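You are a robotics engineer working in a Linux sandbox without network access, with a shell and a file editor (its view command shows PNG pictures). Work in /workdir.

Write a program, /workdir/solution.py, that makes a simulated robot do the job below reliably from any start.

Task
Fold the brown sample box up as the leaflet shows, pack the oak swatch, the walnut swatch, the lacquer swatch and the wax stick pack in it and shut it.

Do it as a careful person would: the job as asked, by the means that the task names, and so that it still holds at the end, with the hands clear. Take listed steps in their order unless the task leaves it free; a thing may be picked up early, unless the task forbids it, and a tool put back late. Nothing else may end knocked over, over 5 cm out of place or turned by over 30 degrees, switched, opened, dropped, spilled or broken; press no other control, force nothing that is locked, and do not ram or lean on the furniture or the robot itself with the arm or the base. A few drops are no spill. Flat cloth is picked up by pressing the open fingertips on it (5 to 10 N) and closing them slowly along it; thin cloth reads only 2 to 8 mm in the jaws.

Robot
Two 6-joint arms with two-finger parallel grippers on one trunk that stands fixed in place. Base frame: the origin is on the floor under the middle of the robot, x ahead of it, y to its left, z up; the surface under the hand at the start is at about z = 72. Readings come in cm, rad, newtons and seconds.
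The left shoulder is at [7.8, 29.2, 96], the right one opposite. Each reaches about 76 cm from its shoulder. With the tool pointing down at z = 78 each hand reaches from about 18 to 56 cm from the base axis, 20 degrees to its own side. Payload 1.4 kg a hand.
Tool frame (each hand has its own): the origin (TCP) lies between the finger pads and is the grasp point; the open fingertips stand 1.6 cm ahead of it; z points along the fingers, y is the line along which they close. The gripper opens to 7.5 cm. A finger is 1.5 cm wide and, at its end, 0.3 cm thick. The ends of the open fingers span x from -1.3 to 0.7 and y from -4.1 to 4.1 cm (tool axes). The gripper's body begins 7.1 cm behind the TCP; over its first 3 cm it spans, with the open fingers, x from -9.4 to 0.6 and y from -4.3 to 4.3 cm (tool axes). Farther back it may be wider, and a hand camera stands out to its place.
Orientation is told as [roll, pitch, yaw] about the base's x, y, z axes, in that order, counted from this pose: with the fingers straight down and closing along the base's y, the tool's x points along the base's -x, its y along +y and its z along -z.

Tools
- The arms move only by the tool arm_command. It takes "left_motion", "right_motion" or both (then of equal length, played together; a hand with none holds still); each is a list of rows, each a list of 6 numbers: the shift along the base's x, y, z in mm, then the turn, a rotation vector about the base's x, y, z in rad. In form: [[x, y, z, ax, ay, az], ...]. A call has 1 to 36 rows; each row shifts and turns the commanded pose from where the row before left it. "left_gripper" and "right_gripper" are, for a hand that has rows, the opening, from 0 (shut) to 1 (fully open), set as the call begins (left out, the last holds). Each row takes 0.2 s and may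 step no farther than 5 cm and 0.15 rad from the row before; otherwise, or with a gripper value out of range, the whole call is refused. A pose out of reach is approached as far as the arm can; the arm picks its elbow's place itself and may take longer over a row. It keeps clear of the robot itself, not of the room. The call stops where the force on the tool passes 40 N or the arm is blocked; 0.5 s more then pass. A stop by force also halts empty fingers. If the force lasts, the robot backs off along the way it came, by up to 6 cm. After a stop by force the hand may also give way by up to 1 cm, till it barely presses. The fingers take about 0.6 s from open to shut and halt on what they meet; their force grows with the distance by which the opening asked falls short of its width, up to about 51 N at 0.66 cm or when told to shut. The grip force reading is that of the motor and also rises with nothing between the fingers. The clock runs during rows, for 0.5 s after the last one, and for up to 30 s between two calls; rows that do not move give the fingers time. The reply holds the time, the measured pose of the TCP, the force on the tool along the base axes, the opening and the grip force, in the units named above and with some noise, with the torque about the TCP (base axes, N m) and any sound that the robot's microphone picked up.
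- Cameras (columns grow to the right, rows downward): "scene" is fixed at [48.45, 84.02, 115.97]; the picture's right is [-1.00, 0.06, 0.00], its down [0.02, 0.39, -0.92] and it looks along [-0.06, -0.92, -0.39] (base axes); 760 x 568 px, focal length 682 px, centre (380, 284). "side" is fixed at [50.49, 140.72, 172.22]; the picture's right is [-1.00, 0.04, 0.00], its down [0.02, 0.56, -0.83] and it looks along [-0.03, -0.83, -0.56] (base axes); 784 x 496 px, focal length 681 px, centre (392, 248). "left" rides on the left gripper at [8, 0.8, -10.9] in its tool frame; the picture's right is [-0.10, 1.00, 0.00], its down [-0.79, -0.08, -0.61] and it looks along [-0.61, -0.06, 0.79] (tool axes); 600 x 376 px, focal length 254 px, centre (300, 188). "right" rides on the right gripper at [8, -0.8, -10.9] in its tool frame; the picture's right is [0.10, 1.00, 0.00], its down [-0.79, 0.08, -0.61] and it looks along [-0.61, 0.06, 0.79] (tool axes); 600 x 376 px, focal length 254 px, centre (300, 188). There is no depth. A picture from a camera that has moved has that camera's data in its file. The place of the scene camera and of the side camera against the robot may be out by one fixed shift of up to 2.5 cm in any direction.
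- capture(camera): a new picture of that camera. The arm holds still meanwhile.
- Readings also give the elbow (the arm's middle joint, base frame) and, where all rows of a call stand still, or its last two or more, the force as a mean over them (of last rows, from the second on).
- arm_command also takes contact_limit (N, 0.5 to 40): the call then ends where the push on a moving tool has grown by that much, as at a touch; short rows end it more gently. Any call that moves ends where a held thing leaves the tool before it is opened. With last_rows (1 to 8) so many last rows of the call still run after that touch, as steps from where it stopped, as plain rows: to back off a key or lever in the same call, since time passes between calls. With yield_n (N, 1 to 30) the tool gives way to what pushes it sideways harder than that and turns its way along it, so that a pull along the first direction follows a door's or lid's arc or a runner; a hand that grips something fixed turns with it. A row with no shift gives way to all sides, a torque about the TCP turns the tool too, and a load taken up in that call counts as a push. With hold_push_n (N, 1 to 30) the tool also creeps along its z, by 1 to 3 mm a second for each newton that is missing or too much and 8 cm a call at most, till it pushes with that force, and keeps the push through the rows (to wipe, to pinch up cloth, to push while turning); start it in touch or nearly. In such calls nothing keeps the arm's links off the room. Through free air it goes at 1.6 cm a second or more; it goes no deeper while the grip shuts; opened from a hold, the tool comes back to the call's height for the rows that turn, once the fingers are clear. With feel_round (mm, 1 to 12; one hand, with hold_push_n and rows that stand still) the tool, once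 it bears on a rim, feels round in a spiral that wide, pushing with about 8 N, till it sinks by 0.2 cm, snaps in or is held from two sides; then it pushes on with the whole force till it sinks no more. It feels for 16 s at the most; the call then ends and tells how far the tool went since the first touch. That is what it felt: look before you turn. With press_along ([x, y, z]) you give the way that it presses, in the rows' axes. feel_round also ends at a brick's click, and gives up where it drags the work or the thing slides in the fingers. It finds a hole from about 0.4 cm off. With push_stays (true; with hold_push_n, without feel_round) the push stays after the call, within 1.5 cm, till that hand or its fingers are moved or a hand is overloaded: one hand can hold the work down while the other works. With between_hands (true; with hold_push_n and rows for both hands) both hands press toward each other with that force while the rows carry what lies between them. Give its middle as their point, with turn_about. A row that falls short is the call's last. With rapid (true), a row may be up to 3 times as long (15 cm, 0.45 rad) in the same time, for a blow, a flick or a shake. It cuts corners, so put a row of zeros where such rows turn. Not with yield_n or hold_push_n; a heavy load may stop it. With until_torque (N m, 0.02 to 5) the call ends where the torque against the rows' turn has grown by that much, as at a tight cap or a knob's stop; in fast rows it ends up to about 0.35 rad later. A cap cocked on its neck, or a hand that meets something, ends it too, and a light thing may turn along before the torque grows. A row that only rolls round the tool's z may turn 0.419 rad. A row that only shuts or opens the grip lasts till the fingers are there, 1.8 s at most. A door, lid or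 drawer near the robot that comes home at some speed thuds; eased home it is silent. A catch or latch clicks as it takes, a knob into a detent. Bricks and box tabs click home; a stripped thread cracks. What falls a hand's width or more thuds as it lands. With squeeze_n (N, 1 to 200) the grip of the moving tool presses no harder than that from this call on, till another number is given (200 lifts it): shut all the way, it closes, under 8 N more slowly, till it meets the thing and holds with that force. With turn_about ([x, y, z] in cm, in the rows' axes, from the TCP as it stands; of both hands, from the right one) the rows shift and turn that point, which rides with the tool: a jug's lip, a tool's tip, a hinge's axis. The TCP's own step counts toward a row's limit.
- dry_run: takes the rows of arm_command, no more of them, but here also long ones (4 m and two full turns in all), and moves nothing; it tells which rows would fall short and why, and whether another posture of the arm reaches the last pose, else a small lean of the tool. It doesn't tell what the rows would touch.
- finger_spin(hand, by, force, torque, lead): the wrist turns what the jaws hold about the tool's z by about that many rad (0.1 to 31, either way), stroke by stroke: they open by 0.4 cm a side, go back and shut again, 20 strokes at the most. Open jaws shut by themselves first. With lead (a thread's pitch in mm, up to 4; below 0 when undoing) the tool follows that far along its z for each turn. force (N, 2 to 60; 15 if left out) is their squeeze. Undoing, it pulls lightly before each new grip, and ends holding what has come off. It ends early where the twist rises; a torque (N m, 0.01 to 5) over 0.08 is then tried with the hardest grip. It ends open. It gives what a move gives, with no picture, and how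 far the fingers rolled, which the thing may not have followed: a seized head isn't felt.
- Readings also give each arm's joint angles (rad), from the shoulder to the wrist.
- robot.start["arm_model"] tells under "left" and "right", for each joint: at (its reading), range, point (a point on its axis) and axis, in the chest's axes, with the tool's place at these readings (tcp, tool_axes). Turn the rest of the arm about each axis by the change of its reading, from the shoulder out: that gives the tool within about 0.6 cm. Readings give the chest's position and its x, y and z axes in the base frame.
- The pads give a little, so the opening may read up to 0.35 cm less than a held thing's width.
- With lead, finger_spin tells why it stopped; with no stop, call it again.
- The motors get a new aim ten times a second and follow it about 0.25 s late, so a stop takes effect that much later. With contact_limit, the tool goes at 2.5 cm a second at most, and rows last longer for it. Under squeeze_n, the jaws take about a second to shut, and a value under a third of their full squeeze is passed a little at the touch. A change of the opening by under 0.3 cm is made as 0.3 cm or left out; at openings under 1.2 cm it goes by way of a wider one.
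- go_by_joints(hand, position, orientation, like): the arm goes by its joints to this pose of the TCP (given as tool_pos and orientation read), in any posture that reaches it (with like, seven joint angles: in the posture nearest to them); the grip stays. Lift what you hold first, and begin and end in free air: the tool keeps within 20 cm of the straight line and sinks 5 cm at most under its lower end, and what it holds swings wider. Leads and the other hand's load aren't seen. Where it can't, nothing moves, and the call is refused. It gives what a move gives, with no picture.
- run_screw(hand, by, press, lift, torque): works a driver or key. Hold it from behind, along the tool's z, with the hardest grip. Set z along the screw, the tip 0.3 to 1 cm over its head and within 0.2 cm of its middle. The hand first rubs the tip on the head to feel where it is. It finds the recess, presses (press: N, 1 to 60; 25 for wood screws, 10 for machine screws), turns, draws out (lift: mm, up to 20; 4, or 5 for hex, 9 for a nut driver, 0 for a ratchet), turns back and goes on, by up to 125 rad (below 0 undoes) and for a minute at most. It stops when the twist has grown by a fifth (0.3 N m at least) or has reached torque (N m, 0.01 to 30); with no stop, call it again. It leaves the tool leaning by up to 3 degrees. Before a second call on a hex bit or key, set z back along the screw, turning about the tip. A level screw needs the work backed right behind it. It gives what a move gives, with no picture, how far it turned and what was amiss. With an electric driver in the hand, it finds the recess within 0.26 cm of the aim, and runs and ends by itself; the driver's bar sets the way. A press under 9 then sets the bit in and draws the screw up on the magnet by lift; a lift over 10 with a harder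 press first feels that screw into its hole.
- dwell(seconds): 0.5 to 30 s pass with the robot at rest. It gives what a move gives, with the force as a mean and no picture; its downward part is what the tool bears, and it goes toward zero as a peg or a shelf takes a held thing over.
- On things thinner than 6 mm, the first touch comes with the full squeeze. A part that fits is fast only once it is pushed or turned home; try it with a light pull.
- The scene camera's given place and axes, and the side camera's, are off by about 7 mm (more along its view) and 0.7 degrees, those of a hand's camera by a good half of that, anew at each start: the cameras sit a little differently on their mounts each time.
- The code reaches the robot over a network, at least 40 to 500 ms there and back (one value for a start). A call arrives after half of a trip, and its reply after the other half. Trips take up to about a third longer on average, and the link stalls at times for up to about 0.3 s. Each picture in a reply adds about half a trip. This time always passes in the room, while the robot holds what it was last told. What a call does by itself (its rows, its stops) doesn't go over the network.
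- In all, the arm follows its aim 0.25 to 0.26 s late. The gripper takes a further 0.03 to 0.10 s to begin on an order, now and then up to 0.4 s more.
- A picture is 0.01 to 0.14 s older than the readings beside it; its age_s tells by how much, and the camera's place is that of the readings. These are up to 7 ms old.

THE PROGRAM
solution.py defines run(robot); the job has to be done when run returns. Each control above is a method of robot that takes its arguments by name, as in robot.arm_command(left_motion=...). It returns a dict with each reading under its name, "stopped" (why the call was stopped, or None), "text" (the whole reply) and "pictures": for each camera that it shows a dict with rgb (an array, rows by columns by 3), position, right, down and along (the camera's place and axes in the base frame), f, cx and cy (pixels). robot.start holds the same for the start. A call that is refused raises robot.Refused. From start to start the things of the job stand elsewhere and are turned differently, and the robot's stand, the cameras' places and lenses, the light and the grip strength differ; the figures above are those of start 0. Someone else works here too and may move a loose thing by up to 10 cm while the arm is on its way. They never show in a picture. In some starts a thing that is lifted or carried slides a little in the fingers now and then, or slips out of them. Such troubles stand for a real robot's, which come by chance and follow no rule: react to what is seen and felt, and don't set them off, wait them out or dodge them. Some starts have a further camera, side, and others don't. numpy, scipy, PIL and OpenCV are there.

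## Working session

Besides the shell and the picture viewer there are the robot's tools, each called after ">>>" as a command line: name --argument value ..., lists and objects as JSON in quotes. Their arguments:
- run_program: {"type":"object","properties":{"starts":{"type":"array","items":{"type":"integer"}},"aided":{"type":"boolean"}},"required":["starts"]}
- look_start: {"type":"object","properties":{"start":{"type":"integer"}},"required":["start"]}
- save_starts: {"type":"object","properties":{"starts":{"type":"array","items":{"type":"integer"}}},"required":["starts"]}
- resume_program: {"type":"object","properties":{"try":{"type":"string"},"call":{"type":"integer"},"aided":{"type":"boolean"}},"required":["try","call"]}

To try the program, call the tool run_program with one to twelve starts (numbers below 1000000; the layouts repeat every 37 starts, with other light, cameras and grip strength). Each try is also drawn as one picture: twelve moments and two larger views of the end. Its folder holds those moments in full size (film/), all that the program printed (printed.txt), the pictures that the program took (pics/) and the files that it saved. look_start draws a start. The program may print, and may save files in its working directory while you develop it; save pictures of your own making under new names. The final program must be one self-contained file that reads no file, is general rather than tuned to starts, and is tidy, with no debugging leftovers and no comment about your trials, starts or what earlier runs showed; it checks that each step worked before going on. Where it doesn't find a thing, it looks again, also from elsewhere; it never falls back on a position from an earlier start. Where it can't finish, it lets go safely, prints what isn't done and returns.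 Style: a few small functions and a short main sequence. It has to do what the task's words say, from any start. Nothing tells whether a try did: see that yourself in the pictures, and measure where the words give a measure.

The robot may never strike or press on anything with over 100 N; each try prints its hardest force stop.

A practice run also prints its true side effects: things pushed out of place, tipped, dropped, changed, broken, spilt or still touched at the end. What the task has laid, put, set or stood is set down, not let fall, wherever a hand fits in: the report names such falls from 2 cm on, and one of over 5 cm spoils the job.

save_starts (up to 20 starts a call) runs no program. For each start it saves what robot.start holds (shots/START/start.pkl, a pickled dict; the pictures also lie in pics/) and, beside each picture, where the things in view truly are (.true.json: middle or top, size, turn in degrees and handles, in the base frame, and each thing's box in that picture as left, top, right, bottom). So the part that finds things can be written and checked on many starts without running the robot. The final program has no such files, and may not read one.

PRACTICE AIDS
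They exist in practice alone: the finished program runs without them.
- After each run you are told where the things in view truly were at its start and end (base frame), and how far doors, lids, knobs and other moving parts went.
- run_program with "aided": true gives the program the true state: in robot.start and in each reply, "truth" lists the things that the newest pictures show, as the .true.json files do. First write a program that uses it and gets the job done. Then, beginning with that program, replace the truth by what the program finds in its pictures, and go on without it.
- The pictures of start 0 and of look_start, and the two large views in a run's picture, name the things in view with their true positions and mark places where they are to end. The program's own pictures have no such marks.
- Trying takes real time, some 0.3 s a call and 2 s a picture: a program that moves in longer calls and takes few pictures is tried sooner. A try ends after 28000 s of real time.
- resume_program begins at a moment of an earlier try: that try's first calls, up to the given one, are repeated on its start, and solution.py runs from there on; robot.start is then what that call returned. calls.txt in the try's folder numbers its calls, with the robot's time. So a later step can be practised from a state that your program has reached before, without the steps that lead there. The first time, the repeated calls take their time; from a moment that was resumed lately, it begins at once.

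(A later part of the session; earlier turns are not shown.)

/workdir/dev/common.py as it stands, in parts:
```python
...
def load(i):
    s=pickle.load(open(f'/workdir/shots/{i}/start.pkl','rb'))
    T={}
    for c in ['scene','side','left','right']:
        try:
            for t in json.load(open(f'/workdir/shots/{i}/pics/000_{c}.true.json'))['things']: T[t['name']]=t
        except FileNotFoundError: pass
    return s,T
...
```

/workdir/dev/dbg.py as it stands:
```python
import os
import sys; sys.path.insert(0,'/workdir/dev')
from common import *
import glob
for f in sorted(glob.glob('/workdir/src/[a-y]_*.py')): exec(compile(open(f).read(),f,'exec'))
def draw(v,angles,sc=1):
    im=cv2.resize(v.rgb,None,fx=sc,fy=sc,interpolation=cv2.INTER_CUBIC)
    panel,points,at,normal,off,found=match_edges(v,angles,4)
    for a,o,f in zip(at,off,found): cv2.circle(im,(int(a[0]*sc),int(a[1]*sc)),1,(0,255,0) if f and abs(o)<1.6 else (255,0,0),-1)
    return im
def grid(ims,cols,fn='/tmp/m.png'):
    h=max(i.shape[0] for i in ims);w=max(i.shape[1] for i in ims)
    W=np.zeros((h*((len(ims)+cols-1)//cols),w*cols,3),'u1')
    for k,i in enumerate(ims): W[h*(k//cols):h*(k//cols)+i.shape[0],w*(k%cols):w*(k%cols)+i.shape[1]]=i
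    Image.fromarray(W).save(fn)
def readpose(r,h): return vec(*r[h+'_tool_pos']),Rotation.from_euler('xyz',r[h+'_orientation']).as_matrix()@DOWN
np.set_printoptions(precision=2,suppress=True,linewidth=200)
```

```bash
cd /workdir; cat src/f_fold.py
```

```text
# ---- Ways to work on the card ----

LOW = 42
SIDES = ("sideR", "sideL")
SQUARE = dict.fromkeys(SIDES, 92)
WORK_PLACES = list(product(product((34, 37, 40, 43), (-9, -13, -17, -21)), range(-120, -221, -10)))
STATIONS = (((36, -9), -172), ((40, -11), -213), ((40, -13), -170))
UPRIGHT = (90, 75, 105, 60, 120, 48, 132)
HOLDING_LEANS = ((12, 0), (26, 0), (30, 35), (30, -35), (38, 0), (24, 65), (36, 45))
TILTS = (0, 15, -15, 30, -30, 42, -42, 52, -52)


def distance_to(cell, place):
    """How far the box is from a place and heading; a quarter of a cm counts for a degree."""
    return np.linalg.norm(place[0] - cell.origin[:2]) + abs(wrap(place[1] - cell.yaw)) / 4


def work_place(cell, plan):
    """The nearest other place to which the box can be slid so that a plan works out."""
    card = card_points(cell.angles)[::9]
    for place in sorted(WORK_PLACES, key=partial(distance_to, cell)):
        if distance_to(cell, place) > 2.5 and max(cell.angles[side] for side in SIDES) > LOW:
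            with cell.supposing(*place):
                fits = cell.supported(np.zeros(3), 4) and cell.room_round(card) > -1.5 and plan()
            if fits and len(plan_slide(cell, sliding_way(cell, *place))[0]) > 6:
                return place


def make_room(cell, plan):
    """Slide the box, or else put an item aside, so that a plan works out. Returns whether there was a way to."""
    place = work_place(cell, plan)
    if place:
        note("--- arrange", plan.func.__name__, *place)  # dev
        steer(cell, *place)
        return True
    with cell.table.ignoring_items():
        hindered = cell.items and plan()
    if hindered:
        put_aside(cell, min(cell.items, key=lambda name: cdist([cell.item(name)[0]], card_points(cell.angles)).min()))
    return bool(hindered)


def arrange(cell, plans, what):
    """Plan a step, by the first of the ways to plan it that works out, if need be after making room for it."""
    for plan in plans:
        found = plan()
        for _ in range(3):
            if found or not make_room(cell, plan):
                break
            found = plan()
        if found:
            return found
    raise Failed(f"the hands cannot reach the {what}")


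class Flap:
    """A panel's hinge as it lies now: a point on it, the way out when flat, the way up, and the way along."""

    def __init__(self, angles, name):
        turn, shift = panel_frames({**angles, name: 0})[name]
        _, point, out, outline = PANELS[name]
        self.point, self.out, self.up = turn @ point + shift, turn @ out, turn @ Z
        self.along = turn @ np.abs(np.cross(Z, out))
        self.length = ((outline - point[:2]) @ out[:2]).max()
        self.upright = abs(self.along[2]) > 0.5
        self.along *= np.sign(self.along[2]) if self.upright else 1
        self.name, self.now = name, angles[name]
        self.low = self.now < LOW and not self.upright and self.point[2] < 1
        self.taken = float(np.clip(self.now + 33, 48, 62)) if self.low else self.now

    def way(self, angle):
        return np.cos(np.radians(angle)) * self.out + np.sin(np.radians(angle)) * self.up

    def at(self, angle, radius, along=0.0, inward=0.0):
        return self.point + radius * self.way(angle) + along * self.along + inward * self.way(angle + 90)

    def angle(self, point):
        return np.degrees(np.arctan2((point - self.point) @ self.up, (point - self.point) @ self.out))

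    def axes(self, angle, tilt, side):
        """Tool axes in the flap's plane, tilted along the hinge; side tells toward which end the camera looks."""
        cos, sin, way = np.cos(np.radians(tilt)), np.sin(np.radians(tilt)), self.way(angle)
        return tool_axes(cos * way + sin * self.along, side * (cos * self.along - sin * way))

    def grip(self, angle, along, tilt, side):
        """The pose that holds the flap by its faces."""
        return self.at(angle, 0.62 * self.length, along), self.axes(angle, tilt, side)

    def grips(self, angles, *how):
        tip, axes = self.grip(0, *how)
        turns = Rotation.from_rotvec(np.outer(angles, np.cross(self.out, self.up)), degrees=True).as_matrix()
        return list(zip(turns @ (tip - self.point) + self.point, turns @ axes))


def finger_pose(tip, axes, width, toward):
    """The pose that puts the fingertip on that side at a place."""
    return tip - width / 2 * axes[:, 1] * np.sign(axes[:, 1] @ toward), axes


def resting(most):
    """The angle to which a crease springs back after it was held for a while."""
    return 0.59 * most


def pinch_path(hand, flap, along, side):
    """Poses that roll the open hand about its inner fingertip, which presses on the card next to a flap."""
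    pivot, span = flap.at(0, flap.length - 6.9, along, CARD / 2), 6.9
    path = [finger_pose(pivot + lift * Z, flap.axes(86.5, 0, side), span + 0.9, -flap.out) for lift in (1.2, -0.3)]
    for lean, slack in ((-3.5, 0.9), (-3.5, 0.2), (-1, 0.1), (6, 0), (15, -0.3), (24, -0.8), (31, -1.5), (37, -1.9)):
        pose = finger_pose(pivot, flap.axes(90 + lean, 0, side), span + slack, -flap.out)
        path.append(hand.pushing(pose, -30 * Z, pivot - pose[0]) if hand.reaches([pose]) else pose)
    return path[:hand.follows(path)]


def plan_pinch(cell, name, places):
    flap = Flap(cell.angles, name)
    length, way = max(((len(pinch_path(way[0], flap, *way[1:])), way) for way in product((cell.right, cell.left), places, (1, -1))),
                      key=lambda pair: pair[0])
    return way if length >= 9 else None


def pinch_lift(cell, name, places):
    """Crease a flat flap so that its edge stays off the table."""
    flap = Flap(cell.angles, name)
    hand, along, side = arrange(cell, [partial(plan_pinch, cell, name, places)], name)
    note("--- pinch", name, hand.name, along, side)  # dev
    cell.other(hand).park()
    tip, axes = pinch_path(hand, flap, along, side)[0]
    hand.travel((tip + 5 * Z, axes), 7.5)
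    hand.look(slid=0.4, **{name: 4})
    path = pinch_path(hand, flap, along, side)
    hand.move(path[:1])
    hand.trim()
    hand.move(path[1:3], step=1.2, settle=1)
    with suppress(Failed):
        hand.move(path[3:4], 0, squeeze_n=21, settle=5)
        where(hand, "shut", name)  # dev
        hand.move(path[4:], turn=0.06, settle=1)
    where(hand, "rolled", name)  # dev
    if hand.width > 3:
        cell.wait(20)
        where(hand, "held", name)  # dev
    hand.move([hand.pushing(hand.pose, -8 * Z)], 7.5, settle=1)
    hand.move([(tip + 0.5 * Z - 0.5 * flap.out, flap.axes(105, 0, side)), (tip + 5 * Z, axes)])
    cell.angles[name] = max(cell.angles[name], 25 if flap.length < 4.2 else 19)
    hand.look(slid=1.2, **{name: 10})


def holding_path(hand, spot, lean, swing, turn, press=20):
    toward = turn_z(swing) @ hand.toward_shoulder(spot)
    pose = spot, tool_axes(leaning(toward, lean), turn_z(turn) @ toward)
    return [(spot + 7 * Z, pose[1]), (spot + 1.2 * Z, pose[1]), pose, hand.pushing(pose, -press * Z) if press and hand.reaches([pose], 0) else pose]


def hold_beside(holder, spots, room):
    """A way to press on the card at one of the spots, clear of the room that the other arm takes."""
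    card, best = card_points(holder.cell.angles), (1.8, None)
    room = room[np.unique(np.round(room / 1.2), axis=0, return_index=True)[1]]
    for (lean, swing), spot, turn in product(HOLDING_LEANS, spots, (0, 45, -45, 85, -85)):
        hold = vec(*spot, CARD), lean, swing, turn
        pose = holding_path(holder, *hold, 0)[2]
        if holder.cell.supported(hold[0], 2) and gap(holder.room([pose], 0), room) > best[0] and not hand_meets(pose, 0, card[card[:, 2] > 0.8], 0.6):
            path = holding_path(holder, *hold)
            clear = holder.reaches(path, 0) and gap(holder.room(path[2:], 0), room)
            if clear > 3:
                return hold
            best = (clear, hold) if clear > best[0] else best
    return best[1]


def hold_down(holder, hold):
    holder.cell.other(holder).park()
    holder.travel(holding_path(holder, *hold)[0], 0)
    holder.look(slid=0.3)
    holder.move(holding_path(holder, *hold)[1:], step=1.5, settle=1)
    where(holder, "holding", "-")  # dev


def approach(flap, along, tilt, side):
    """Poses that bring the fingers, 3 cm open, round a flap's edge; under a low flap, one slides along the table."""
    tip, axes = flap.grip(flap.taken, along, tilt, side)
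    if not flap.low:
        return [(tip - back * axes[:, 2], axes) for back in (5.5, 3, 0)]
    edge, low = flap.at(flap.now, flap.length, along), 0.2 + 0.45 * abs(np.sin(np.radians(tilt)))
    under = edge - flap.way(flap.taken) * (edge[2] - low) / flap.way(flap.taken)[2]
    outside = edge + 0.7 * flap.out + (low - edge[2]) * Z
    path = [finger_pose(spot, axes, 3, flap.out) for spot in (outside + 4 * Z, outside + 0.6 * Z, outside, under)]
    return path + [(under - 0.3 * Z, axes)]


def rolls(cell, flap, least, goal, places, tilts):
    """The ways to turn a flap in one grip, the best first: how far, with which hand, and how."""
    angles, found = np.linspace(flap.taken, goal, 25), []
    card = card_points(cell.angles, np.array(NAMES)[CARRIED[flap.name]])
    needed = np.sum([angle < least or resting(angle) < flap.now + 3 for angle in angles])
    for tilt, along, side in product(tilts, places, (-1, 1)):
        path = flap.grips(angles, along, tilt, side)
        for hand in (cell.right, cell.left):
            count = hand.follows(path, 0.3)
            if count > needed and hand.reaches(approach(flap, along, tilt, side), 3):
                count = next((k for k in range(count) if hand_meets(path[k], 0.3, card)), count)
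                if count > needed:
                    score = angles[count - 1] - 12 * (abs(along) > 7) - 0.5 * tilts.index(tilt)
                    found.append((score, angles[count - 1], hand, (along, tilt, side)))
    return [way[1:] for way in sorted(found, key=lambda way: -way[0])]


def take_flap(hand, name, *how, squeeze=200):
    """Grip a flap by its faces. Returns the angle at which it is held."""
    cell = hand.cell
    hand.travel(approach(Flap(cell.angles, name), *how)[0], 3)
    hand.look(slid=0.4, **{name: 4})
    flap = Flap(cell.angles, name)
    path = approach(flap, *how)
    hand.move(path[1:2])
    hand.trim()
    hand.move(path[2:4], step=0.7 if flap.low else 1.2, settle=1)
    where(hand, "around", name)  # dev
    hand.move(path[-1:], 0, squeeze_n=squeeze, settle=5)
    where(hand, "gripped", name)  # dev
    if hand.width < 0.1:
        raise Failed(f"the fingers missed the {name}")
    return flap.taken


def let_go(hand, slid=1.2, **unsure):
    hand.move([hand.aim], 3, settle=1)
    hand.back_off(5.5)
    hand.look(slid, **unsure)


def plan_roll(cell, name, least, goal, places, tilts, spots):
    flap = Flap(cell.angles, name)
    for limit, hand, how in rolls(cell, flap, least, goal, places, tilts)[:6]:
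        if not spots:
            return limit, hand, how, None
        path = flap.grips(np.linspace(flap.taken, limit, 8), *how)
        hold = hold_beside(cell.other(hand), spots, hand.room(path + approach(flap, *how)[:1], 3))
        if hold:
            return limit, hand, how, hold


def roll_flap(cell, name, enough, goal, places, tilts=TILTS, spots=()):
    """Grip a flap by its faces and turn it toward the goal; the other hand holds the box at one of the spots, if any."""
    flap = Flap({**cell.angles, **(SQUARE if name[:-1] != "side" else {})}, name)
    limit, hand, how, hold = arrange(cell, [partial(plan_roll, cell, name, least, goal, places, tilts, spots) for least in (enough, 0)], name)
    note("--- roll", name, limit, hand.name, *how, *(hold or ()))  # dev
    hold_down(cell.other(hand), hold) if hold else cell.other(hand).park()
    try:
        start = take_flap(hand, name, *how)
        path = flap.grips(np.linspace(start, limit, 9), *how)
        hand.move(path if hold else [hand.pushing(pose, -3 * Z) for pose in path], turn=0.07, settle=2)
        where(hand, "rolled", name, PANELS[name][0])  # dev
        cell.wait(5 if flap.upright else 30)
        where(hand, "held", name, PANELS[name][0])  # dev
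        rest = cell.angles[name] = resting(limit)
        hand.move(flap.grips(np.linspace(limit, max(rest + 6, start), 5), *how), turn=0.09)
    except Failed:
        let_go(hand, 2.5, **{name: 30})
    else:
        let_go(hand, 0.3 if hold else 1.2, **{name: 12})
    if hold:
        hand.park()
        cell.other(hand).back_off(7)


def pressing_route(flap, goal, along, side):
    """One fingertip stands on the card while the other one lays a raised flap over toward it."""
    pivot = flap.at(0, -min(flap.length + 1.3, 6.8 - flap.length * np.cos(np.radians(flap.now))), along, CARD / 2)
    axes = flap.axes(90 + np.clip((flap.now - 65) / 2, 0, 12), 0, side)
    route = [(finger_pose(pivot + lift * Z, axes, 7.5, -flap.out), 7.5, np.zeros(3)) for lift in (7, 3.5, -0.3)]
    route.append((route[-1][0], 7.5, -12 * Z))
    for angle in np.linspace(flap.now, goal, 8)[1:]:
        span = flap.at(angle, 0.66 * flap.length, along, -0.3) - pivot
        width = min(np.linalg.norm(span), 7.5)
        axes = flap.axes(90 + np.degrees(np.arcsin(span[2] / width)), 0, side)
        route.append((finger_pose(pivot, axes, width, -flap.out), width, -22 * Z))
    return route


def can_follow(hand, route):
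    return all(hand.reaches([pose], width) and hand.reaches([hand.pushing(pose, force)], width) for pose, width, force in route)


def plan_press(cell, name, goal, places):
    flap, card = Flap(cell.angles, name), card_points(cell.angles, np.array(NAMES)[CARRIED[name]])
    for along, hand, side in product(places, (cell.right, cell.left), (1, -1)):
        route = pressing_route(flap, goal, along, side)
        if can_follow(hand, route) and not any(hand_meets(pose, width, card[card[:, 2] > 0.8]) for pose, width, _ in route):
            return hand, (goal, along, side)


def press_flap(cell, name, goal, places):
    """Lay a raised flap far over, so that it springs back to upright."""
    hand, how = arrange(cell, [partial(plan_press, cell, name, goal, places)], name)
    note("--- press", name, hand.name, *how)  # dev
    cell.other(hand).park()
    hand.travel(*pressing_route(Flap(cell.angles, name), *how)[0][:2])
    hand.look(slid=0.4, **{name: 4})
    route = pressing_route(Flap(cell.angles, name), *how)
    hand.move([route[1][0]])
    hand.trim(0.25)
    follow(hand, route[2:], name, step=1.5, turn=0.08)
    cell.wait(30)
    where(hand, "held", name)  # dev
    follow(hand, [(pose, width, -10 * Z) for pose, width, _ in route[-3:2:-2]], name)
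    hand.move([pose for pose, _, _ in route[2::-2]], 7.5)
    cell.angles[name] = resting(goal)
    hand.look(slid=0.8, **{name: 12})


def fold_flap(cell, name, places, least, rest):
    """Turn a flap that lies on the table past upright, so that it springs back to the angle rest, or to the least one."""
    goal, middle = min(rest / resting(1), 178), [along for along in places if abs(along) < 7]
    for attempt in range(10):
        if cell.angles[name] > least:
            return
        if cell.angles[name] < (19 if attempt < 2 else 11):
            pinch_lift(cell, name, middle)
        elif cell.angles[name] < 55:
            roll_flap(cell, name, 105, min(goal, 155), places)
        else:
            press_flap(cell, name, goal, middle)
    raise Failed(f"the {name} does not stay up")


def ear_spots(name):
    ear = PANELS[name][1][:2]
    return sorted((spot for spot in product((-5, 0, 5), (-10, -5, 0, 5, 10)) if np.linalg.norm(spot - ear) > 12.5),
                  key=lambda spot: abs(spot[1]) > 7)


def fold_ear(cell, name):
    spots = ear_spots(name)
    for _ in range(4):
        if cell.angles[name] > 70:
            return
        roll_flap(cell, name, 140, 150, (0.0,), UPRIGHT, spots)


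def sliding_way(cell, spot, yaw):
    """Shifts and turns (box frame) that lead the box to a place and heading, in a bow round what stands on the table."""
    shift, swing = (vec(*spot, TABLE) - cell.origin) @ cell.turn * vec(1, 1, 0), wrap(yaw - cell.yaw)
    card = card_points(cell.angles)[::9]

    def way(bow):
        return [(share * shift + np.sin(np.pi * share) * bow, share * swing) for share in np.linspace(0, 1, 11)]

    def cost(bow):
        return np.linalg.norm(bow) + sum(max(1 - cell.room_round(card @ turn_z(turn).T + place), 0) + 3 * (not cell.supported(place, 4))
                                         for place, turn in way(bow))

    return way(min((size * heading(toward) for size in (0, 4, 8) for toward in range(0, 360, 45)), key=cost))


def sliding_path(pose, way):
    """The poses that take the gripped box along a way; the pads and the card give by a few degrees."""
    return [(turn_z(swing) @ pose[0] + shift + 0.2 * Z, turn_z(swing + np.clip(swing, -4, 4)) @ pose[1]) for shift, swing in way]


def plan_slide(cell, way):
    """The grip on a side that takes the box farthest along a way, after that part of the way."""
    best = [], None, None, None
    for tilt, name, hand, along, side in product(TILTS, SIDES, (cell.right, cell.left), (3, -3, 6, -6), (-1, 1)):
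        flap = Flap(cell.angles, name)
        if len(best[0]) < len(way) and flap.now > LOW and hand.reaches(approach(flap, along, tilt, side), 3):
            pose = flap.grip(flap.now, along, tilt, side)
            count = hand.follows(sliding_path(pose, way), 3)
            if count > len(best[0]) and not hand_meets(pose, 3, card_points(cell.angles, [name])):
                best = way[:count], hand, name, (along, tilt, side)
    return best


def slide(hand, way):
    cell, (tip, axes) = hand.cell, hand.pose
    hand.move(sliding_path((tip, axes), way), step=1.2, turn=0.05, settle=1)
    hand.trim(0.6, 4, vec(1, 1, 0))
    turn = turn_z(np.degrees(rotvec(hand.pose[1] @ axes.T)[2]) - np.clip(way[-1][1], -4, 4))
    cell.origin, cell.turn = cell.in_base((hand.pose[0] - turn @ tip) * vec(1, 1, 0)), cell.turn @ turn
    hand.lead = np.zeros(3)
    hand.move([hand.pose], step=1.5)


def steer(cell, spot, yaw):
    """Slide the box to a place and heading, by a raised side."""
    for attempt in range(4):
        if distance_to(cell, (spot, yaw)) < 2.5 + attempt / 2:
            return
        way, hand, name, how = plan_slide(cell, sliding_way(cell, spot, yaw))
        if len(way) < 3:
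            raise Failed("the box cannot be moved to where both hands reach it")
        note("--- steer", name, hand.name, len(way), *how, "to", spot, yaw, "room", min(cell.room_round(card_points(cell.angles) @ turn_z(t).T + p) for p, t in way))  # dev
        cell.other(hand).park()
        take_flap(hand, name, *how)
        slide(hand, way[1:])
        where(hand, "steered", name)  # dev
        let_go(hand)


def follow(hand, route, name, **options):
    """Go along a route of poses, each with its opening and the force that it takes."""
    for pose, width, force in route:
        with suppress(Slipped):
            hand.move([hand.pushing(pose, force)], width, **options)
        where(hand, "route", *name.split())  # dev


def lifting_route(angles, *how):
    """The inner wall, held by its faces, draws the front wall up and lets it down again."""
    route = [(pose, 3, np.zeros(3)) for pose in approach(Flap(angles, "inner"), *how)[:1]]
    for front, bend, pull in ((15, 5, 1), (35, -5, 3), (52, -22, 5), (65, -33, 6), (45, -15, 2), (30, 0, 0)):
        pose = Flap({**angles, "front": front}, "inner").grip(angles["inner"] + bend, *how)
        route.append((pose, 0, pull * Flap(angles, "front").way(front + 90)))
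    return route


def hold_during(hand, route, along):
    """If the hand can follow the route: how the other one can hold the box meanwhile, in line with the push."""
    if can_follow(hand, route):
        room = np.concatenate([hand.room([pose, hand.pushing(pose, force)], width) for pose, width, force in route])
        return hold_beside(hand.cell.other(hand), [(along, 1), (along, 3.5), (along - 2, 4), (along, 5)], room)


def plan_lift(cell):
    for tilt, hand, side in product(TILTS[:7], (cell.left, cell.right), (1, -1)):
        hold = hold_during(hand, lifting_route(cell.angles, 0, tilt, side), 0)
        if hold:
            return hand, (0, tilt, side), hold


def lift_front(cell):
    """Crease the front wall, so that a finger fits under it."""
    hand, how, hold = arrange(cell, [partial(plan_lift, cell)], "front wall")
    note("--- lift front", hand.name, *how, *hold)  # dev
    hold_down(cell.other(hand), hold)
    take_flap(hand, "inner", *how)
    follow(hand, lifting_route(cell.angles, *how)[1:], "front inner", step=0.8)
    cell.angles["front"] = 25
    let_go(hand, 0.3, front=12, inner=12)
    hand.park()
    cell.other(hand).back_off(7)


def closing_route(angles, along, tilt, side):
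    """One finger's pad raises the front wall; then the other finger turns the inner wall over the ears and down."""
    flap, route = Flap(angles, "front"), []

    def add(tip, lean, width, force):
        route.append((finger_pose(tip, flap.axes(lean, tilt, side), width, -Y), width, force))

    for back, up, push in ((7.0, 5, 0), (6.4, 1.6, 0), (6.2, -0.1, 2), (6.0, 0.9, 0), (4.0, 0.8, 0)):
        add(flap.at(0, back, along) + up * Z, 50, 7.2, -push * Z)
    for front, lean, depth, push in ((40, 55, 1.4, 2), (57, 62, 1.7, 3), (70, 56, 1.8, 5), (82, 50, 1.9, 7), (90, 44, 2.0, 8)):
        add(flap.at(front, flap.length, along, -CARD / 2) - depth * flap.way(max(lean, front)), lean, 7.2, push * flap.way(front + 90))
    for lean, width, *force in ((45, 4.5, 7, -2), (58, 3.9, 4, -7), (72, 3.5, 2, -9), (84, 3.0, 0, -9), (90, 2.2, 0, -7)):
        add(flap.at(90, 2.6, along, -CARD / 2), lean, width, vec(0, *force))
    return route


def stroking_route(along, axes):
    return [((vec(along, -7.25, height), axes), width, -push * Z) for height, width, push in ((3.0, 2.3, 0), (1.7, 1.2, 17))]


def topping_route(along, lean, toward, turn):
    """The shut fingertips press on the top of the front wall."""
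    spot, axes = vec(along, -7.15, 5.3), tool_axes(leaning(heading(toward), lean), heading(turn))
    return [((spot + lift * Z, axes), 0, vec(0, push / 14, -push)) for lift, push in ((6, 0), (1.3, 0), (0, 8), (0, 28))]


def plan_top(hand, room):
    for lean, along, toward, turn in product((0, 12, 24), (-4.5, -6), (180, 135, 90), (90, 65, 115)):
        route = topping_route(along, lean, toward, turn)
        if can_follow(hand, route) and gap(hand.room([route[0][0], route[3][0], hand.pushing(*route[3][::2])], 0), room) > 2.5:
            return along, lean, toward, turn


def plan_close(cell):
    for how in ((2, 35, 1), (2, 26, 1), (3, 42, 1), (1, 18, 1)):
        route = closing_route(cell.angles, *how)
        stroke = stroking_route(how[0], route[-1][0][1])
        hold = hold_during(cell.left, route + stroke, how[0])
        top = hold and plan_top(cell.right, cell.left.room([stroke[0][0], cell.left.pushing(*stroke[1][::2])], 2.3))
        if top:
            return how, hold, top


def stroke_down(hand, along, axes):
    """Squeeze the double wall lightly and stroke down it, which draws the inner wall down."""
    high, (low, _, force) = stroking_route(along, axes)
    follow(hand, [high], "front inner top", settle=1)
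    hand.move([high[0]], 0, squeeze_n=13, settle=6)
    where(hand, "soft", "front", "inner", "top")  # dev
    hand.move([hand.pushing(low, force)], step=1, settle=2)
    where(hand, "down", "front", "inner", "top")  # dev


def close_front(cell):
    """Raise the front wall, fold the inner wall over the ears and press its tabs into the floor until they click."""
    how, hold, top = arrange(cell, [partial(plan_close, cell)], "front wall")
    note("--- close front", *how, *hold, *top)  # dev
    hand, helper, clicks = cell.left, cell.right, cell.clicks
    hold_down(helper, hold)
    hand.travel(*closing_route(cell.angles, *how)[0][:2])
    hand.look(inner=4, front=4)
    route = closing_route(cell.angles, *how)
    follow(hand, route[1:3], "front", step=1.2, settle=1)
    hand.feel_table()
    hand.move([route[3][0]])
    hand.trim(0.25)
    follow(hand, route[4:], "front inner top", step=0.9, turn=0.08)
    cell.wait(1)
    if hand.width > 2.7:
        cell.angles.update(front=45, inner=100)
        raise Failed("the inner wall does not go over the ears")
    cell.angles.update(front=90, inner=175)
    stroke_down(hand, how[0], route[-1][0][1])
    helper.back_off(8)
    helper.travel(*topping_route(*top)[0][:2])
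    with suppress(Lost):
        helper.look(0.3, inner=6)
    helper.move([topping_route(*top)[1][0]], step=1.5)
    helper.trim()
    follow(helper, topping_route(*top)[2:], "front inner top", step=1, settle=1)
    for _ in range(4):
        if cell.clicks == clicks:
            stroke_down(hand, how[0], route[-1][0][1])
            cell.wait(4)
    follow(hand, [((hand.pose[0] + 0.5 * Z, route[-1][0][1]), 4, np.zeros(3))], "front inner top", settle=1)
    helper.back_off(6)
    helper.park()
    hand.back_off(7)
    if cell.clicks == clicks:
        cell.angles.update(front=55, inner=110)
        raise Failed("the tabs of the front wall did not click")
    cell.angles["inner"] = 180
    hand.look(1.0)
```

```bash
cd /workdir; cat src/g_lid.py src/h_items.py src/i_main.py; cat dev/hooks.py; cat dev/x19.py
```

```text
# ---- The lid ----

RAISING = ((0, 0), (12, 3), (28, 6), (44, 8), (60, 9), (76, 10))


def raising_route(angles, name, along, tilt, side, last_tilt):
    """A wing, held lightly by its faces so that it can pivot there, draws the lid and the back wall up."""
    flap = Flap(angles, name)
    route = [(approach(flap, along, tilt, side)[0], 3, np.zeros(3))]
    for back, lid in RAISING:
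        tip = Flap({**angles, "back": back, "lid": lid}, name).at(flap.now, 0.55 * flap.length, along)
        axes = flap.axes(flap.now, tilt + (last_tilt - tilt) * back / RAISING[-1][0], side)
        route.append(((tip, axes), 0, 1.5 * Flap(angles, "back").way(back + 90) * (back > 0)))
    return route


def plan_raise(cell):
    for (tilt, last_tilt), name, hand, along, side in product(
            ((15, -35), (0, -35), (-15, -42), (30, -35), (-30, -50)), ("wingR", "wingL"), (cell.right, cell.left), (1.5, -0.5), (1, -1)):
        route = raising_route(cell.angles, name, along, tilt, side, last_tilt)
        if can_follow(hand, route) and not any(hand_meets(pose, 3, card_points({**cell.angles, "back": back, "lid": lid}, [name]))
                                               for (pose, _, _), (back, lid) in zip(route[1:], RAISING)):
            hold = hold_beside(cell.other(hand), [(0, -1), (-4, -1), (4, -1)], hand.room([pose for pose, _, _ in route], 3))
            if hold:
                return hand, name, (along, tilt, side, last_tilt), hold


def raise_lid(cell):
    hand, name, how, hold = arrange(cell, [partial(plan_raise, cell)], "lid")
    note("--- raise", hand.name, name, *how, *hold)  # dev
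    hold_down(cell.other(hand), hold)
    take_flap(hand, name, *how[:3], squeeze=16)
    route = raising_route(cell.angles, name, *how)
    follow(hand, route[2:], "back lid " + name, step=1.2, turn=0.07)
    cell.wait(30)
    where(hand, "held", "back", "lid", name)  # dev
    hand.move([route[-2][0], route[-3][0]], step=1.2, turn=0.07, settle=1)
    cell.angles.update(back=resting(RAISING[-1][0]), lid=2)
    let_go(hand, 0.3, back=10, lid=10)
    hand.park()
    cell.other(hand).back_off(7)


def on_lid(back, lid, axes, radius, push=0):
    """The fingertips at the lid's outside; while it still lies back, the fingers' flank is at its far edge."""
    flap = Flap({**dict.fromkeys(HINGES, 0), "back": back}, "lid")
    tip = flap.at(lid, flap.length, 0, -0.4) + 3 * axes[:, 2] if back + lid < 75 else flap.at(lid, radius, 0, -0.4)
    return finger_pose(tip + 0.3 * Y, axes, 0.9, -Y), 0.9, (22 / radius + push) * flap.way(lid + 90)


def shutting_route(angles, lean, toward, turn):
    """The hand goes behind the lid and lays it over until the tuck flap is inside the front wall."""
    axes = tool_axes(leaning(heading(toward), lean), heading(turn))
    route = [on_lid(angles["back"] + (88 - angles["back"]) * share, angles["lid"] + (10 - angles["lid"]) * share, axes, 11.5)
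             for share in np.linspace(0, 1, 6)]
    route += [on_lid(89, lid, axes, radius, push) for lid, radius, push in (
        (20, 10, 0), (32, 9, 0), (45, 8.3, 0), (57, 8, 0), (66, 8, 2), (74, 8, 5), (82, 8, 8), (88, 8, 11))]
    tip = route[0][0][0] + 2 * Y
    return [((tip - 7 * axes[:, 2], axes), 0.9, np.zeros(3)), ((tip, axes), 0.9, np.zeros(3))] + route


def horn_path(axes):
    """The fingers, leaning forward, come down astride the front wall; the back of the inner one is a shoehorn."""
    return [(vec(0, -7.1, 4.0) - back * axes[:, 2], axes) for back in (8, 3.5, 0)]


def plan_shut(cell):
    horns = (tool_axes(leaning(-Y, 28), heading(turn)) for turn in (0, 180))
    horn = next((axes for axes in horns if cell.left.reaches(horn_path(axes), 3.4)), None)
    for how in product((30, 24), (90, 75), (0, -12, 12)):
        route = shutting_route(cell.angles, *how)
        if horn is not None and can_follow(cell.right, route + [(route[-1][0], 0.9, -18 * Z)]):
            return how, horn


def set_horn(hand, axes):
    """Grip the front wall; the opening tells how deep the fingers are."""
    path = horn_path(axes)
    hand.travel(path[0], 3.4)
    hand.look(0.4, back=6)
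    hand.move(path[1:2], step=1.5)
    hand.trim()
    tip = path[2][0]
    for _ in range(3):
        hand.move([(tip, axes)], 3.4, step=1.2, settle=1)
        hand.move([(tip, axes)], 0, squeeze_n=14, settle=6)
        where(hand, "horn", "front")  # dev
        if 1.25 < hand.width < 1.8:
            return
        tip = tip + np.clip((hand.width - 1.5) / 0.47, -0.9, 0.9) * Z
    raise Failed("the fingers do not sit on the front wall")


def shut_lid(cell):
    how, horn = arrange(cell, [partial(plan_shut, cell)], "lid")
    note("--- shut", *how, horn[:, 2], horn[:, 0])  # dev
    hand, holder = cell.right, cell.left
    hand.park()
    set_horn(holder, horn)
    hand.travel(*shutting_route(cell.angles, *how)[0][:2])
    hand.look(0.3, back=6, lid=6)
    route = shutting_route(cell.angles, *how)
    hand.move([route[1][0]])
    hand.trim(0.3)
    follow(hand, route[2:-2], "back lid tuck", step=1.0, settle=1)
    for width, goal in ((2.4, route[-2]), (3.2, route[-1])):
        holder.move([holder.aim], width, settle=2)
        follow(hand, [goal], "back lid tuck", step=1.0, settle=1)
        if hand.pose[0][2] < 5.8:
            break
    holder.move(horn_path(horn)[1::-1], step=1)
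    where(holder, "left off", "back", "lid", "tuck")  # dev
    over, axes = route[-1][0]
    follow(hand, [((over, axes), 0.9, -18 * Z)], "back lid tuck wingR wingL", step=0.8, settle=1)
    cell.wait(30)
    where(hand, "held", "back", "lid", "tuck")  # dev
    cell.angles.update(back=90, lid=90, tuck=88)
    hand.move([(over, axes), (over - 10 * axes[:, 2], axes)], step=1)
    where(hand, "off", "back", "lid", "tuck")  # dev
    hand.look(1, lid=10, back=4)
# ---- The items ----
# A grip is (turn from the item's x axis toward which the hand leans, lean, camera side, shift toward the near end).

GRIPS = [(turn, lean, side, 0) for lean, side in ((12, 1), (22, 1), (0, 1), (30, 1), (36, 1), (42, 1), (12, -1), (22, -1))
         for turn in (90, 270, 0, 180)]
FAR_GRIPS = [(turn + sign * skew, lean, 1, short) for lean, skew, short in (
    (46, 0, 1.2), (46, 14, 1.2), (48, 0, 2.1), (48, 26, 0.8), (51, 0, 2.3), (51, 14, 1.8), (53, 0, 2.6), (53, 16, 2.3))
    for turn in (90, 270, 0, 180) for sign in ((1, -1) if skew else (1,))]
PLACES_IN_BOX = [vec(x, y, CARD) for y in (3.3, -2.6) for x in (-3.2, 3.2)]


def gripping(place, grip, lift=0.0):
    """The pose that holds an item which lies at this place, or this far above it."""
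    (spot, yaw), (turn, lean, side, short) = place, grip
    toward = heading(yaw + turn)
    height = 0.35 + lean / 120 + max(lean - 48, 0) / 9
    return spot + (height + lift) * Z + (short - lean / 60) * toward, tool_axes(leaning(toward, lean), side * toward)


def held_width(name, grip):
    return ITEMS[name][abs(wrap(grip[0], 180)) < 45]


def item_points(name, place):
    return np.mgrid[-0.5:0.51:0.125, -0.5:0.51:0.125, 0.5:1.1:0.5].reshape(3, -1).T * ITEMS[name] @ turn_z(place[1]).T + place[0]


def can_work_at(hand, place, grip, width, solid):
    path = [gripping(place, grip, lift) for lift in (0, 3, 7)]
    return hand.reaches(path, width) and not any(hand_meets(pose, width, solid, 0.2 if grip[1] < 48 else -0.2) for pose in path)


def plan_carry(cell, name, goals, grips=GRIPS):
    """A hand, a grip and one of the goals (lists of places, the best first) that suit both ends of the way."""
    solid = np.concatenate([card_points(cell.angles, ["floor"])] + [item_points(*packed) for packed in cell.packed.items()]
                           + [item_points(other, cell.item(other)) for other in cell.items if other != name])
    solid = solid[solid[:, 2] > 0.6]
    with cell.table.ignoring_items():
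        ways = [(hand, grip) for grip, hand in product(grips, (cell.left, cell.right)) if can_work_at(hand, cell.item(name), grip, 7.5, solid)]
        for goal, (hand, grip) in product(goals, ways):
            for spot, toward in goal:
                if can_work_at(hand, (spot, toward - grip[0]), grip, held_width(name, grip) + 1.1 if spot[2] > 0.1 else 7.5, solid):
                    return hand, grip, (spot, toward - grip[0])


def sight_item(hand, name, reach):
    """Look for an item near where it was. Returns its place, with the height that the hand's readings give it."""
    cell = hand.cell
    spot, yaw = cell.item(name)
    found = find_item([hand.view()], cell.angles, name, spot, reach, 0.5)
    note("  sight", cell.robot.n, name, found and (found[0] - spot).round(1), found and wrap(found[1] - yaw, 180))  # dev
    if not found:
        raise Lost(f"the {name} is not where it was")
    found = found[0], yaw + wrap(found[1] - yaw, 180)
    cell.note_item(name, found)
    if np.linalg.norm((found[0] - spot)[:2]) > 3.5 or abs(found[1] - yaw) > 15:
        raise Moved(f"the {name} was moved")
    return found


def close_in(hand, name, pose_at, width):
    """Bring the hand near its pose at an item, looking twice on the way. Returns the item's place."""
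    def backed(place, back, up):
        tip, axes = pose_at(place)
        return tip - back * axes[:, 2] + up * Z, axes

    hand.travel(backed(hand.cell.item(name), 4.5, 3), width)
    spot, yaw = sight_item(hand, name, 14)
    hand.move([backed((spot * vec(1, 1, 0.6), yaw), 2, 1.8)], step=1.5)
    hand.trim(0.3)
    spot, yaw = sight_item(hand, name, 6)
    return spot * vec(1, 1, 0.8), yaw


def pick_up(hand, name, grip):
    place = close_in(hand, name, partial(gripping, grip=grip), 7.5)
    with suppress(FellShort):
        hand.move([gripping(place, grip, 1.8)], step=0.8)
        hand.trim(0.2)
    with suppress(FellShort):
        hand.move([gripping(place, grip, -0.1)], step=0.5, settle=1)
    hand.move([hand.aim], 0, squeeze_n=11, settle=7)
    where(hand, "picked", "-")  # dev
    note("  miss", hand.pose[0] - gripping(place, grip)[0], hand.reading("joint angles")[3])  # dev
    if not -0.55 < hand.width - held_width(name, grip) < 0.35 + abs(wrap(grip[0], 90)) / 16:
        raise Failed(f"the fingers missed the {name}")
    hand.cell.note_item(name, None)
    tip, axes = gripping(place, grip, 4)
    hand.move([(tip - grip[3] * axes[:, 2], axes)], step=1, carrying=True)


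def set_down(hand, name, grip, place, into_box):
    """Lower the held item to a place; in the box's back row, slide it on toward the back to make room."""
    width = held_width(name, grip)
    hand.travel(gripping(place, grip, 7 if into_box else 4), load=True)
    if into_box:
        with suppress(Lost):
            hand.look(0.3)
        for lift in (5.5, 2.8):
            hand.move([gripping(place, grip, lift)], step=0.8, carrying=True)
            hand.trim(0.25)
        hand.move([gripping(place, grip, 0.6)], step=0.5, settle=1, carrying=True)
        place = place[0] + 1.3 * Y * (place[0][1] > 0), place[1]
    hand.move([gripping(place, grip, 0.6), gripping(place, grip, -0.5)], step=0.4, settle=1, carrying=True)
    where(hand, "set", "-")  # dev
    if hand.width < width - 0.8:
        raise Slipped(f"the {name} left the fingers")
    hand.move([gripping(place, grip, -0.1)], width + 1.1 if into_box else 7.5, settle=2, squeeze_n=200)
    if into_box:
        hand.cell.packed[name] = place[0] - 0.3 * Y * (place[0][1] > 0), place[1]
    else:
        hand.cell.note_item(name, place)
    tip, axes = hand.aim
    hand.move([(tip + 2.5 * Z - 0.8 * Y * into_box, axes), (tip + 7 * Z - 1.3 * Y * into_box, axes)], step=1.2)


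def carry(cell, name, way, into_box):
    hand, grip, place = way
    note("--- carry", name, hand.name, *grip, *place)  # dev
    cell.other(hand).park()
    pick_up(hand, name, grip)
    set_down(hand, name, grip, place, into_box)


def plan_pack(cell, name):
    free = [spot for spot in PLACES_IN_BOX if all(np.linalg.norm(spot - other) > 3.5 for other, _ in cell.packed.values())]
    return plan_carry(cell, name, [[(spot + shift, toward) for shift in (0, 0.3 * Y, -0.3 * X * np.sign(spot[0])) for toward in (-90, 90, 0, 180)] for spot in free])


def work_area(cell):
    """Points (base frame) that the card covers now or will cover at the stations ahead."""
    walls = card_points({**cell.angles, **SQUARE})[::7]
    return np.concatenate([cell.in_base(card_points(cell.angles)[::7])] + [walls @ turn_z(yaw).T + vec(*spot, TABLE) for spot, yaw in cell.stations])


def spare_places(cell, name):
    """Places on the table, the best first, that are out of the way and easy to reach; each with the way to a shoulder."""
    table, spots, found = cell.table, Table.GRID[::3, ::3].reshape(-1, 3) + TABLE * Z, []
    others = [spot for other, (spot, _) in cell.items.items() if other != name] + [-999 * X]
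    spots = spots[(table.free[table.cells(spots)] > 4.5) & (table.clear[table.cells(spots)] > 6) & (spots[:, 0] > 28)]
    room = np.minimum(cdist(spots[:, :2], work_area(cell)[:, :2]).min(1) - 7.5, cdist(spots, others).min(1) - 8.5)
    for hand in (cell.left, cell.right):
        reach = np.linalg.norm((spots - hand.arm.points[0])[:, :2], axis=1)
        cost = np.abs(reach - 47) + 0.2 * np.linalg.norm(spots - cell.items[name][0], axis=1) - 2 * np.minimum(room, 5)
        found += [(cost[k], (spots[k] - cell.origin) @ cell.turn * vec(1, 1, 0), hand) for k in np.argsort(cost) if room[k] > 0 and reach[k] < 63][:25]
    return [(spot, bearing(hand.toward_shoulder(spot))) for _, spot, hand in sorted(found, key=lambda way: way[0])]


def put_aside(cell, name):
    """Move an item to where it is out of the way and easy to take; a far one is taken by its near end."""
    goals = [[place] for place in spare_places(cell, name)]
    for grips, bend in ((GRIPS, 0.55), (FAR_GRIPS, 0.7), (FAR_GRIPS, 0.5), (FAR_GRIPS, 0.3), (FAR_GRIPS, 0.1)):
        with cell.stretching(bend):
            way = plan_carry(cell, name, goals, grips)
        if way:
            with cell.stretching(0.1):
                return carry(cell, name, way, False)
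    raise Failed(f"the {name} is out of reach")


def pack(cell, name):
    if name not in cell.items:
        raise Lost(f"the {name} is not to be seen")
    for _ in range(4):
        way = plan_pack(cell, name)
        if way:
            return carry(cell, name, way, True)
        put_aside(cell, name)
    raise Failed(f"the {name} cannot be brought into the box")


# ---- The job ----

SIDE_PLACES, INNER_PLACES, WING_PLACES, TUCK_PLACES = (2, -2, 5, -5), (4.7, -4.7, 0), (1.5, 4, -0.5), (0, 3, -3, 5, -5)


def clear_way(cell):
    """Put aside the items that lie where the card is or will be."""
    for name in sorted(cell.items, key=lambda name: cell.items[name][0][0]):
        if name in cell.items and cdist([cell.items[name][0][:2]], work_area(cell)[:, :2]).min() < 6:
            persist(cell, put_aside, name)


def next_station(cell):
    clear_way(cell)
    (x, y), yaw = cell.stations.pop(0)
    persist(cell, steer, (x + max(6 - cell.table.free[cell.table.cells(vec(x, y))], 0), y), yaw)


def fold_up(cell, name, *how):
    persist(cell, fold_flap, name, *how, unsure=[name])


def first_side(cell):
    """The side that can be turned farthest where the blank lies; it then serves as a handle."""
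    def farthest(name):
        ways = rolls(cell, Flap({**cell.angles, name: 22}, name), 0, 155, SIDE_PLACES, TILTS)
        return ways[0][0] if ways and plan_pinch(cell, name, SIDE_PLACES) else 0

    return max(SIDES, key=farthest)


def fold_sides(cell):
    first = first_side(cell)
    for name in sorted(SIDES, key=lambda name: name != first) + [first]:
        fold_up(cell, name, SIDE_PLACES, 86, 92)


def fold_ears(cell):
    for names in (("bearR", "bearL", "fearL"), ("fearR",)):
        next_station(cell)
        for name in names:
            persist(cell, fold_ear, name, unsure=[name])


def fold_front(cell):
    fold_flap(cell, "inner", INNER_PLACES, 66, 84)
    if cell.angles["front"] < 15:
        lift_front(cell)
    close_front(cell)


def fold_lid(cell):
    fold_up(cell, "wingL", WING_PLACES, 88, 95)
    next_station(cell)
    fold_up(cell, "tuck", TUCK_PLACES, 72, 78)
    fold_up(cell, "wingR", WING_PLACES, 88, 95)
    persist(cell, raise_lid, unsure=["back", "lid"])


def pack_all(cell):
    for name in ITEMS:
        persist(cell, pack, name, tries=6)


def do_job(cell):
    survey(cell)
    clear_way(cell)
    fold_sides(cell)
    fold_ears(cell)
    persist(cell, fold_front, unsure=["front", "inner"])
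    fold_lid(cell)
    pack_all(cell)
    persist(cell, shut_lid, unsure=["back", "lid"])
    cell.right.park()
    cell.left.park()
import pickle, os, time
LOG = open('log.txt', 'w')
TRUTH = {}
SHORT = {'right side':'sideR','left side':'sideL','right front ear':'fearR','left front ear':'fearL','right back ear':'bearR','left back ear':'bearL',
         'front wall':'front','wall top':'top','inner wall':'inner','back wall':'back','lid':'lid','lid flap':'tuck','right lid wing':'wingR','left lid wing':'wingL'}
def fmt(x):
    if isinstance(x,(np.ndarray,float)): return str(np.round(x,2).tolist()).replace(' ','')
    return x
def note(*a):
    print(*map(fmt,a),file=LOG,flush=True)
class Spy:
    """wraps the robot: counts calls, keeps truth, logs odd text"""
    def __init__(s,robot): s.r=robot; s.start=robot.start; s.Refused=robot.Refused; s.n=0; s.take(robot.start); s.hist=[]
    def take(s,r):
        for l in r['text'].split('\n'):
            if l.strip() and not l.startswith(('t:','left_','right_','chest','taken','left joints','right joints','stopped in','stops so')): note('TXT',s.n,l[:260])
        for t in r.get('truth',[]):
            n=t['name'].replace('brown sample box ',''); TRUTH[SHORT.get(n,n.replace('brown sample ',''))]=dict(t,call=s.n)
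        return r
    def __getattr__(s,name):
        f=getattr(s.r,name)
        def call(**kw):
            if CELLS: CPS[s.n]=snapshot(CELLS[-1],{})
            r=f(**kw); s.n+=1; s.take(r)
            if r.get('stopped'): note('STOP',s.n,r['stopped'])
            s.hist.append((s.n,name,kw,{k:v for k,v in r.items() if k not in('pictures','truth')}))
            return r
        return call
def true_angles(fresh=None):
    a={k:t['now'] for k,t in TRUTH.items() if k in NAMES and (fresh is None or t['call']>=fresh)}
    if 'inner' in a: a['inner']+=TRUTH['top']['now'] if 'top' in TRUTH else 0
    return a
def angs(d): return ' '.join('%s=%.0f'%(k,v) for k,v in d.items() if abs(v)>1.5 and (k[:4]!='bear' or len(d)<3))
def box_error(cell):
    b=TRUTH.get('box')
    if not b: return ''
    t=TRUTH.get('inside')
    c=vec(*b['centre'])
    return 'boxerr %s %.1f%s'%(fmt(((c-cell.origin)@cell.turn)[:2].round(1)),wrap(b['yaw']-np.degrees(np.arctan2(cell.turn[1,0],cell.turn[0,0]))),' tilt %s'%b['tilt'] if b.get('tilt') else '')
LOOKS=[]
def looked(hand,view,before,slid,unsure,counts):
    c=hand.cell; ta=true_angles()
    note('look',c.robot.n,hand.name[0],float(counts),'off',hand.offset.round(1),np.degrees(rotvec(hand.twist)).round(1),box_error(c),*['%s %.0f/%s'%(k,c.angles[k],'%.0f'%ta[k] if k in ta else '?') for k in unsure])
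    LOOKS.append(dict(n=c.robot.n,hand=hand.name,rgb=view.rgb,f=view.f,centre=view.centre,eye=view.eye,axes=view.axes,before=before,tip=hand.pose[0],slid=slid,unsure=unsure,angles=dict(c.angles),truth=ta))
CHEAT=True
def cheat(cell,unsure):
    if CHEAT: cell.angles.update(true_angles(cell.robot.n))
def where(hand,tag='',*names):
    c=hand.cell; ta=true_angles(c.robot.n)
    note(' ',tag,c.robot.n,hand.name[0],'tip',hand.pose[0].round(1),'w',hand.width,'g',round(float(hand.reading('grasp_force'))),'F',hand.force.round().astype(int),angs({k:v for k,v in ta.items() if not names or k in names}),box_error(c))
def truebox(cell):
    b=TRUTH['box']; cell.origin=vec(*b['centre'][:2],72); cell.turn=turn_z(b['yaw'])
CELLS=[]; CPS={}
_init=Cell.__init__
def _cell_init(self,robot): _init(self,robot); CELLS.append(self)
Cell.__init__=_cell_init
def snapshot(cell,extra):
    return pickle.dumps(dict(cell={k:v for k,v in vars(cell).items() if k not in HANDS+('robot','reply','table')},hands={h:{k:(vars(v) if k=='arm' else v) for k,v in vars(getattr(cell,h)).items() if k!='cell'} for h in HANDS},
               reply={k:v for k,v in cell.reply.items() if k not in('pictures','truth','text','arm_model')},truth=dict(TRUTH),n=cell.robot.n,extra=extra))
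def checkpoint(cell,tag,**extra):
    open('cp_%s.pkl'%tag,'wb').write(snapshot(cell,extra)); note('CHECKPOINT',tag,'call',cell.robot.n)
def restore(robot,blob):
    import base64,zlib
    st=pickle.loads(zlib.decompress(base64.b64decode(blob))); cell=Cell.__new__(Cell); cell.margin=.04; cell.stations=[]; cell.clicks=0; cell.table,cell.items,cell.packed,cell.just_surveyed=Table(),{},{},False; vars(cell).update(st['cell']); TRUTH.update(st['truth'])
    cell.robot=robot; cell.reply=st['reply']; robot.n=st['n']
    for h in HANDS:
        hand=Hand.__new__(Hand); vars(hand).update(st['hands'][h]); arm=Kinematics.__new__(Kinematics); vars(arm).update(hand.arm); hand.arm=arm; hand.cell=cell; setattr(cell,h,hand)
    cell.extra=st['extra']; CELLS.append(cell)
    if 'table' in st: cell.table.free,cell.table.clear=(t.astype(float) for t in st['table']); cell.table.fixed=np.clip(6*(1.5-cell.table.clear),0,28); cell.note_item(None,None)
    return cell
def run(robot):
    import traceback
    robot=Spy(robot)
    try: job(robot)
    except Exception: note(traceback.format_exc()[-900:])
    note('END',angs(true_angles()))
    if CELLS: CPS[robot.n]=snapshot(CELLS[-1],{}); CPS['table']=[t.astype('f2') for t in (CELLS[-1].table.free,CELLS[-1].table.clear)]
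    pickle.dump(CPS,open('cps.pkl','wb')); pickle.dump(LOOKS,open('looks.pkl','wb')); pickle.dump(robot.hist,open('hist.pkl','wb'))
def truth_item(cell,name):
    t,b=TRUTH.get(name),TRUTH.get('box')
    return '' if not t or not b else '%s %.0f'%(fmt(((vec(*t['centre'])-b['centre'])@turn_z(b['yaw'])).round(1)),wrap(t['yaw']-b['yaw'],180))
def job(robot):
    do_job(Cell(robot)); note('FINISHED',robot.n)
```

```bash
cd /workdir; grep -h "felt" runs/0[67]*/log.txt | head -20; cat dev/pinch2.py | head -40; cat dev/dry dev/brief dev/mk2; python3 - <<'E'
import pickle
s=pickle.load(open('shots/0/start.pkl','rb'))
print(s['arm_model']['left']['range'])
E
```

```text
  felt 0.05 [9.72,-8.94,19.5]
  felt -0.19 [3.17,-0.31,6.0]
  felt -0.14 [5.73,-3.59,8.1]
  felt 0.32 [-1.2,-0.51,1.2]
  felt 0.02 [4.61,-2.95,6.5]
  felt -0.19 [2.87,-2.73,5.8]
  felt -0.24 [4.54,-2.34,6.8]
  felt -0.2 [3.55,-2.44,7.8]
  felt -0.23 [3.66,-2.38,7.1]
import sys,pickle
exec(open('/workdir/dev/dbg.py').read())
def cellat(C,n):
    st=pickle.loads(C[n]); cell=Cell.__new__(Cell); vars(cell).update(st['cell']); cell.reply=st['reply']; cell.truth=st['truth']
    for h in HANDS:
        hand=Hand.__new__(Hand); vars(hand).update(st['hands'][h]); arm=Kinematics.__new__(Kinematics); vars(arm).update(hand.arm); hand.arm=arm; hand.cell=cell; setattr(cell,h,hand)
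    return cell
if __name__=='__main__':
  rows=[]
  for d in sorted(glob.glob('/workdir/runs/'+sys.argv[1]+'*')):
    C=pickle.load(open(d+'/cps.pkl','rb')); L=open(d+'/log.txt').read()
    for m in re.finditer(r'--- pinch (\w+) (\w+) (\S+) (\S+)\n(?:(?!---).*\n)*?  shut (\d+).*\n(?:(?!---).*\n)*?  rolled (\d+) (.*)\n',L):
        name,h,n=m[1],m[2],int(m[5]); o=''; 
        for k in (n-1,n):
            c=cellat(C,k); hand=getattr(c,h); f=Flap(c.angles,name); tip,ax=hand.pose
            lean=np.degrees(np.arcsin(ax[:,2]@f.out)); tq=hand.reading('wrist_torque')@c.turn@np.cross(f.out,Z)
            o+=' lean %.1f tq %.2f w %.1f'%(lean,tq,hand.width)
        a=re.search(r'\w+=(\d+)',m[7]); sh=hand.toward_shoulder(tip)
        if tip[2]<2: rows.append('%s %s %s%2s sh %4.0f now %2.0f'%(d[-2:],name,h[0],m[4],wrap(bearing(sh)-bearing(-f.out)),c.truth.get(name,{}).get('now',-1))+o+' z %.1f g %.0f -> %s'%(tip[2],hand.reading('grasp_force'),a[1] if a else 0))
  print(*sorted(rows,key=lambda r:r[3:10]),sep='\n')
#!/bin/bash
# dry xN.py starts... : offline dry tests, summary
cd /workdir; f=$1; shift; export OMP_NUM_THREADS=1 OPENBLAS_NUM_THREADS=1
printf '%s\n' "$@" | xargs -P 2 -I{} sh -c "timeout 200 python3 dev/fake.py dev/$f {} > /tmp/fake/out{}.txt 2>&1"
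for s in "$@"; do o=/tmp/fake/out$s.txt; echo "$s $(grep FINISHED $o) carry $(grep -c -e '--- carry' $o) steer $(grep -c -e '--- steer' $o) haz $(grep -c hazards $o) unr $(grep -c UNREACH $o) $(tail -1 $o) | $(grep -e '--- arrange' $o | cut -d' ' -f3 | tr '\n' ' ') | $(grep FAILED $o | head -1 | cut -c5-110)"; done
#!/bin/bash
# brief RUN_startK : steps and failures only
cd /workdir; grep -e '^---' -e FAILED -e STOP -e '^END' -e FINISHED -e Error -e '^Failed' -e located -e resync -e TXT runs/$1/log.txt | cut -c1-${W:-130}
#!/usr/bin/env python3
# mk2 experiment.py [checkpoint.pkl]
import sys,glob,base64,zlib,py_compile
s=''.join(open(f).read() for f in sorted(glob.glob('/workdir/src/[a-y]_*.py')))+open('/workdir/dev/hooks.py').read()+open(sys.argv[1]).read()
s+='\nBLOB=%r\n'%(base64.b64encode(zlib.compress(open(sys.argv[2],'rb').read())).decode() if len(sys.argv)>2 else None)
open('/workdir/solution.py','w').write(s); py_compile.compile('/workdir/solution.py',doraise=True)
[[-2.58309, 3.01942], [-1.53589, 2.05949], [0.0, 0.0], [0.03491, 3.05433], [-1.53589, 1.53589], [0.03491, 3.10669], [-2.05949, 2.05949]]
```

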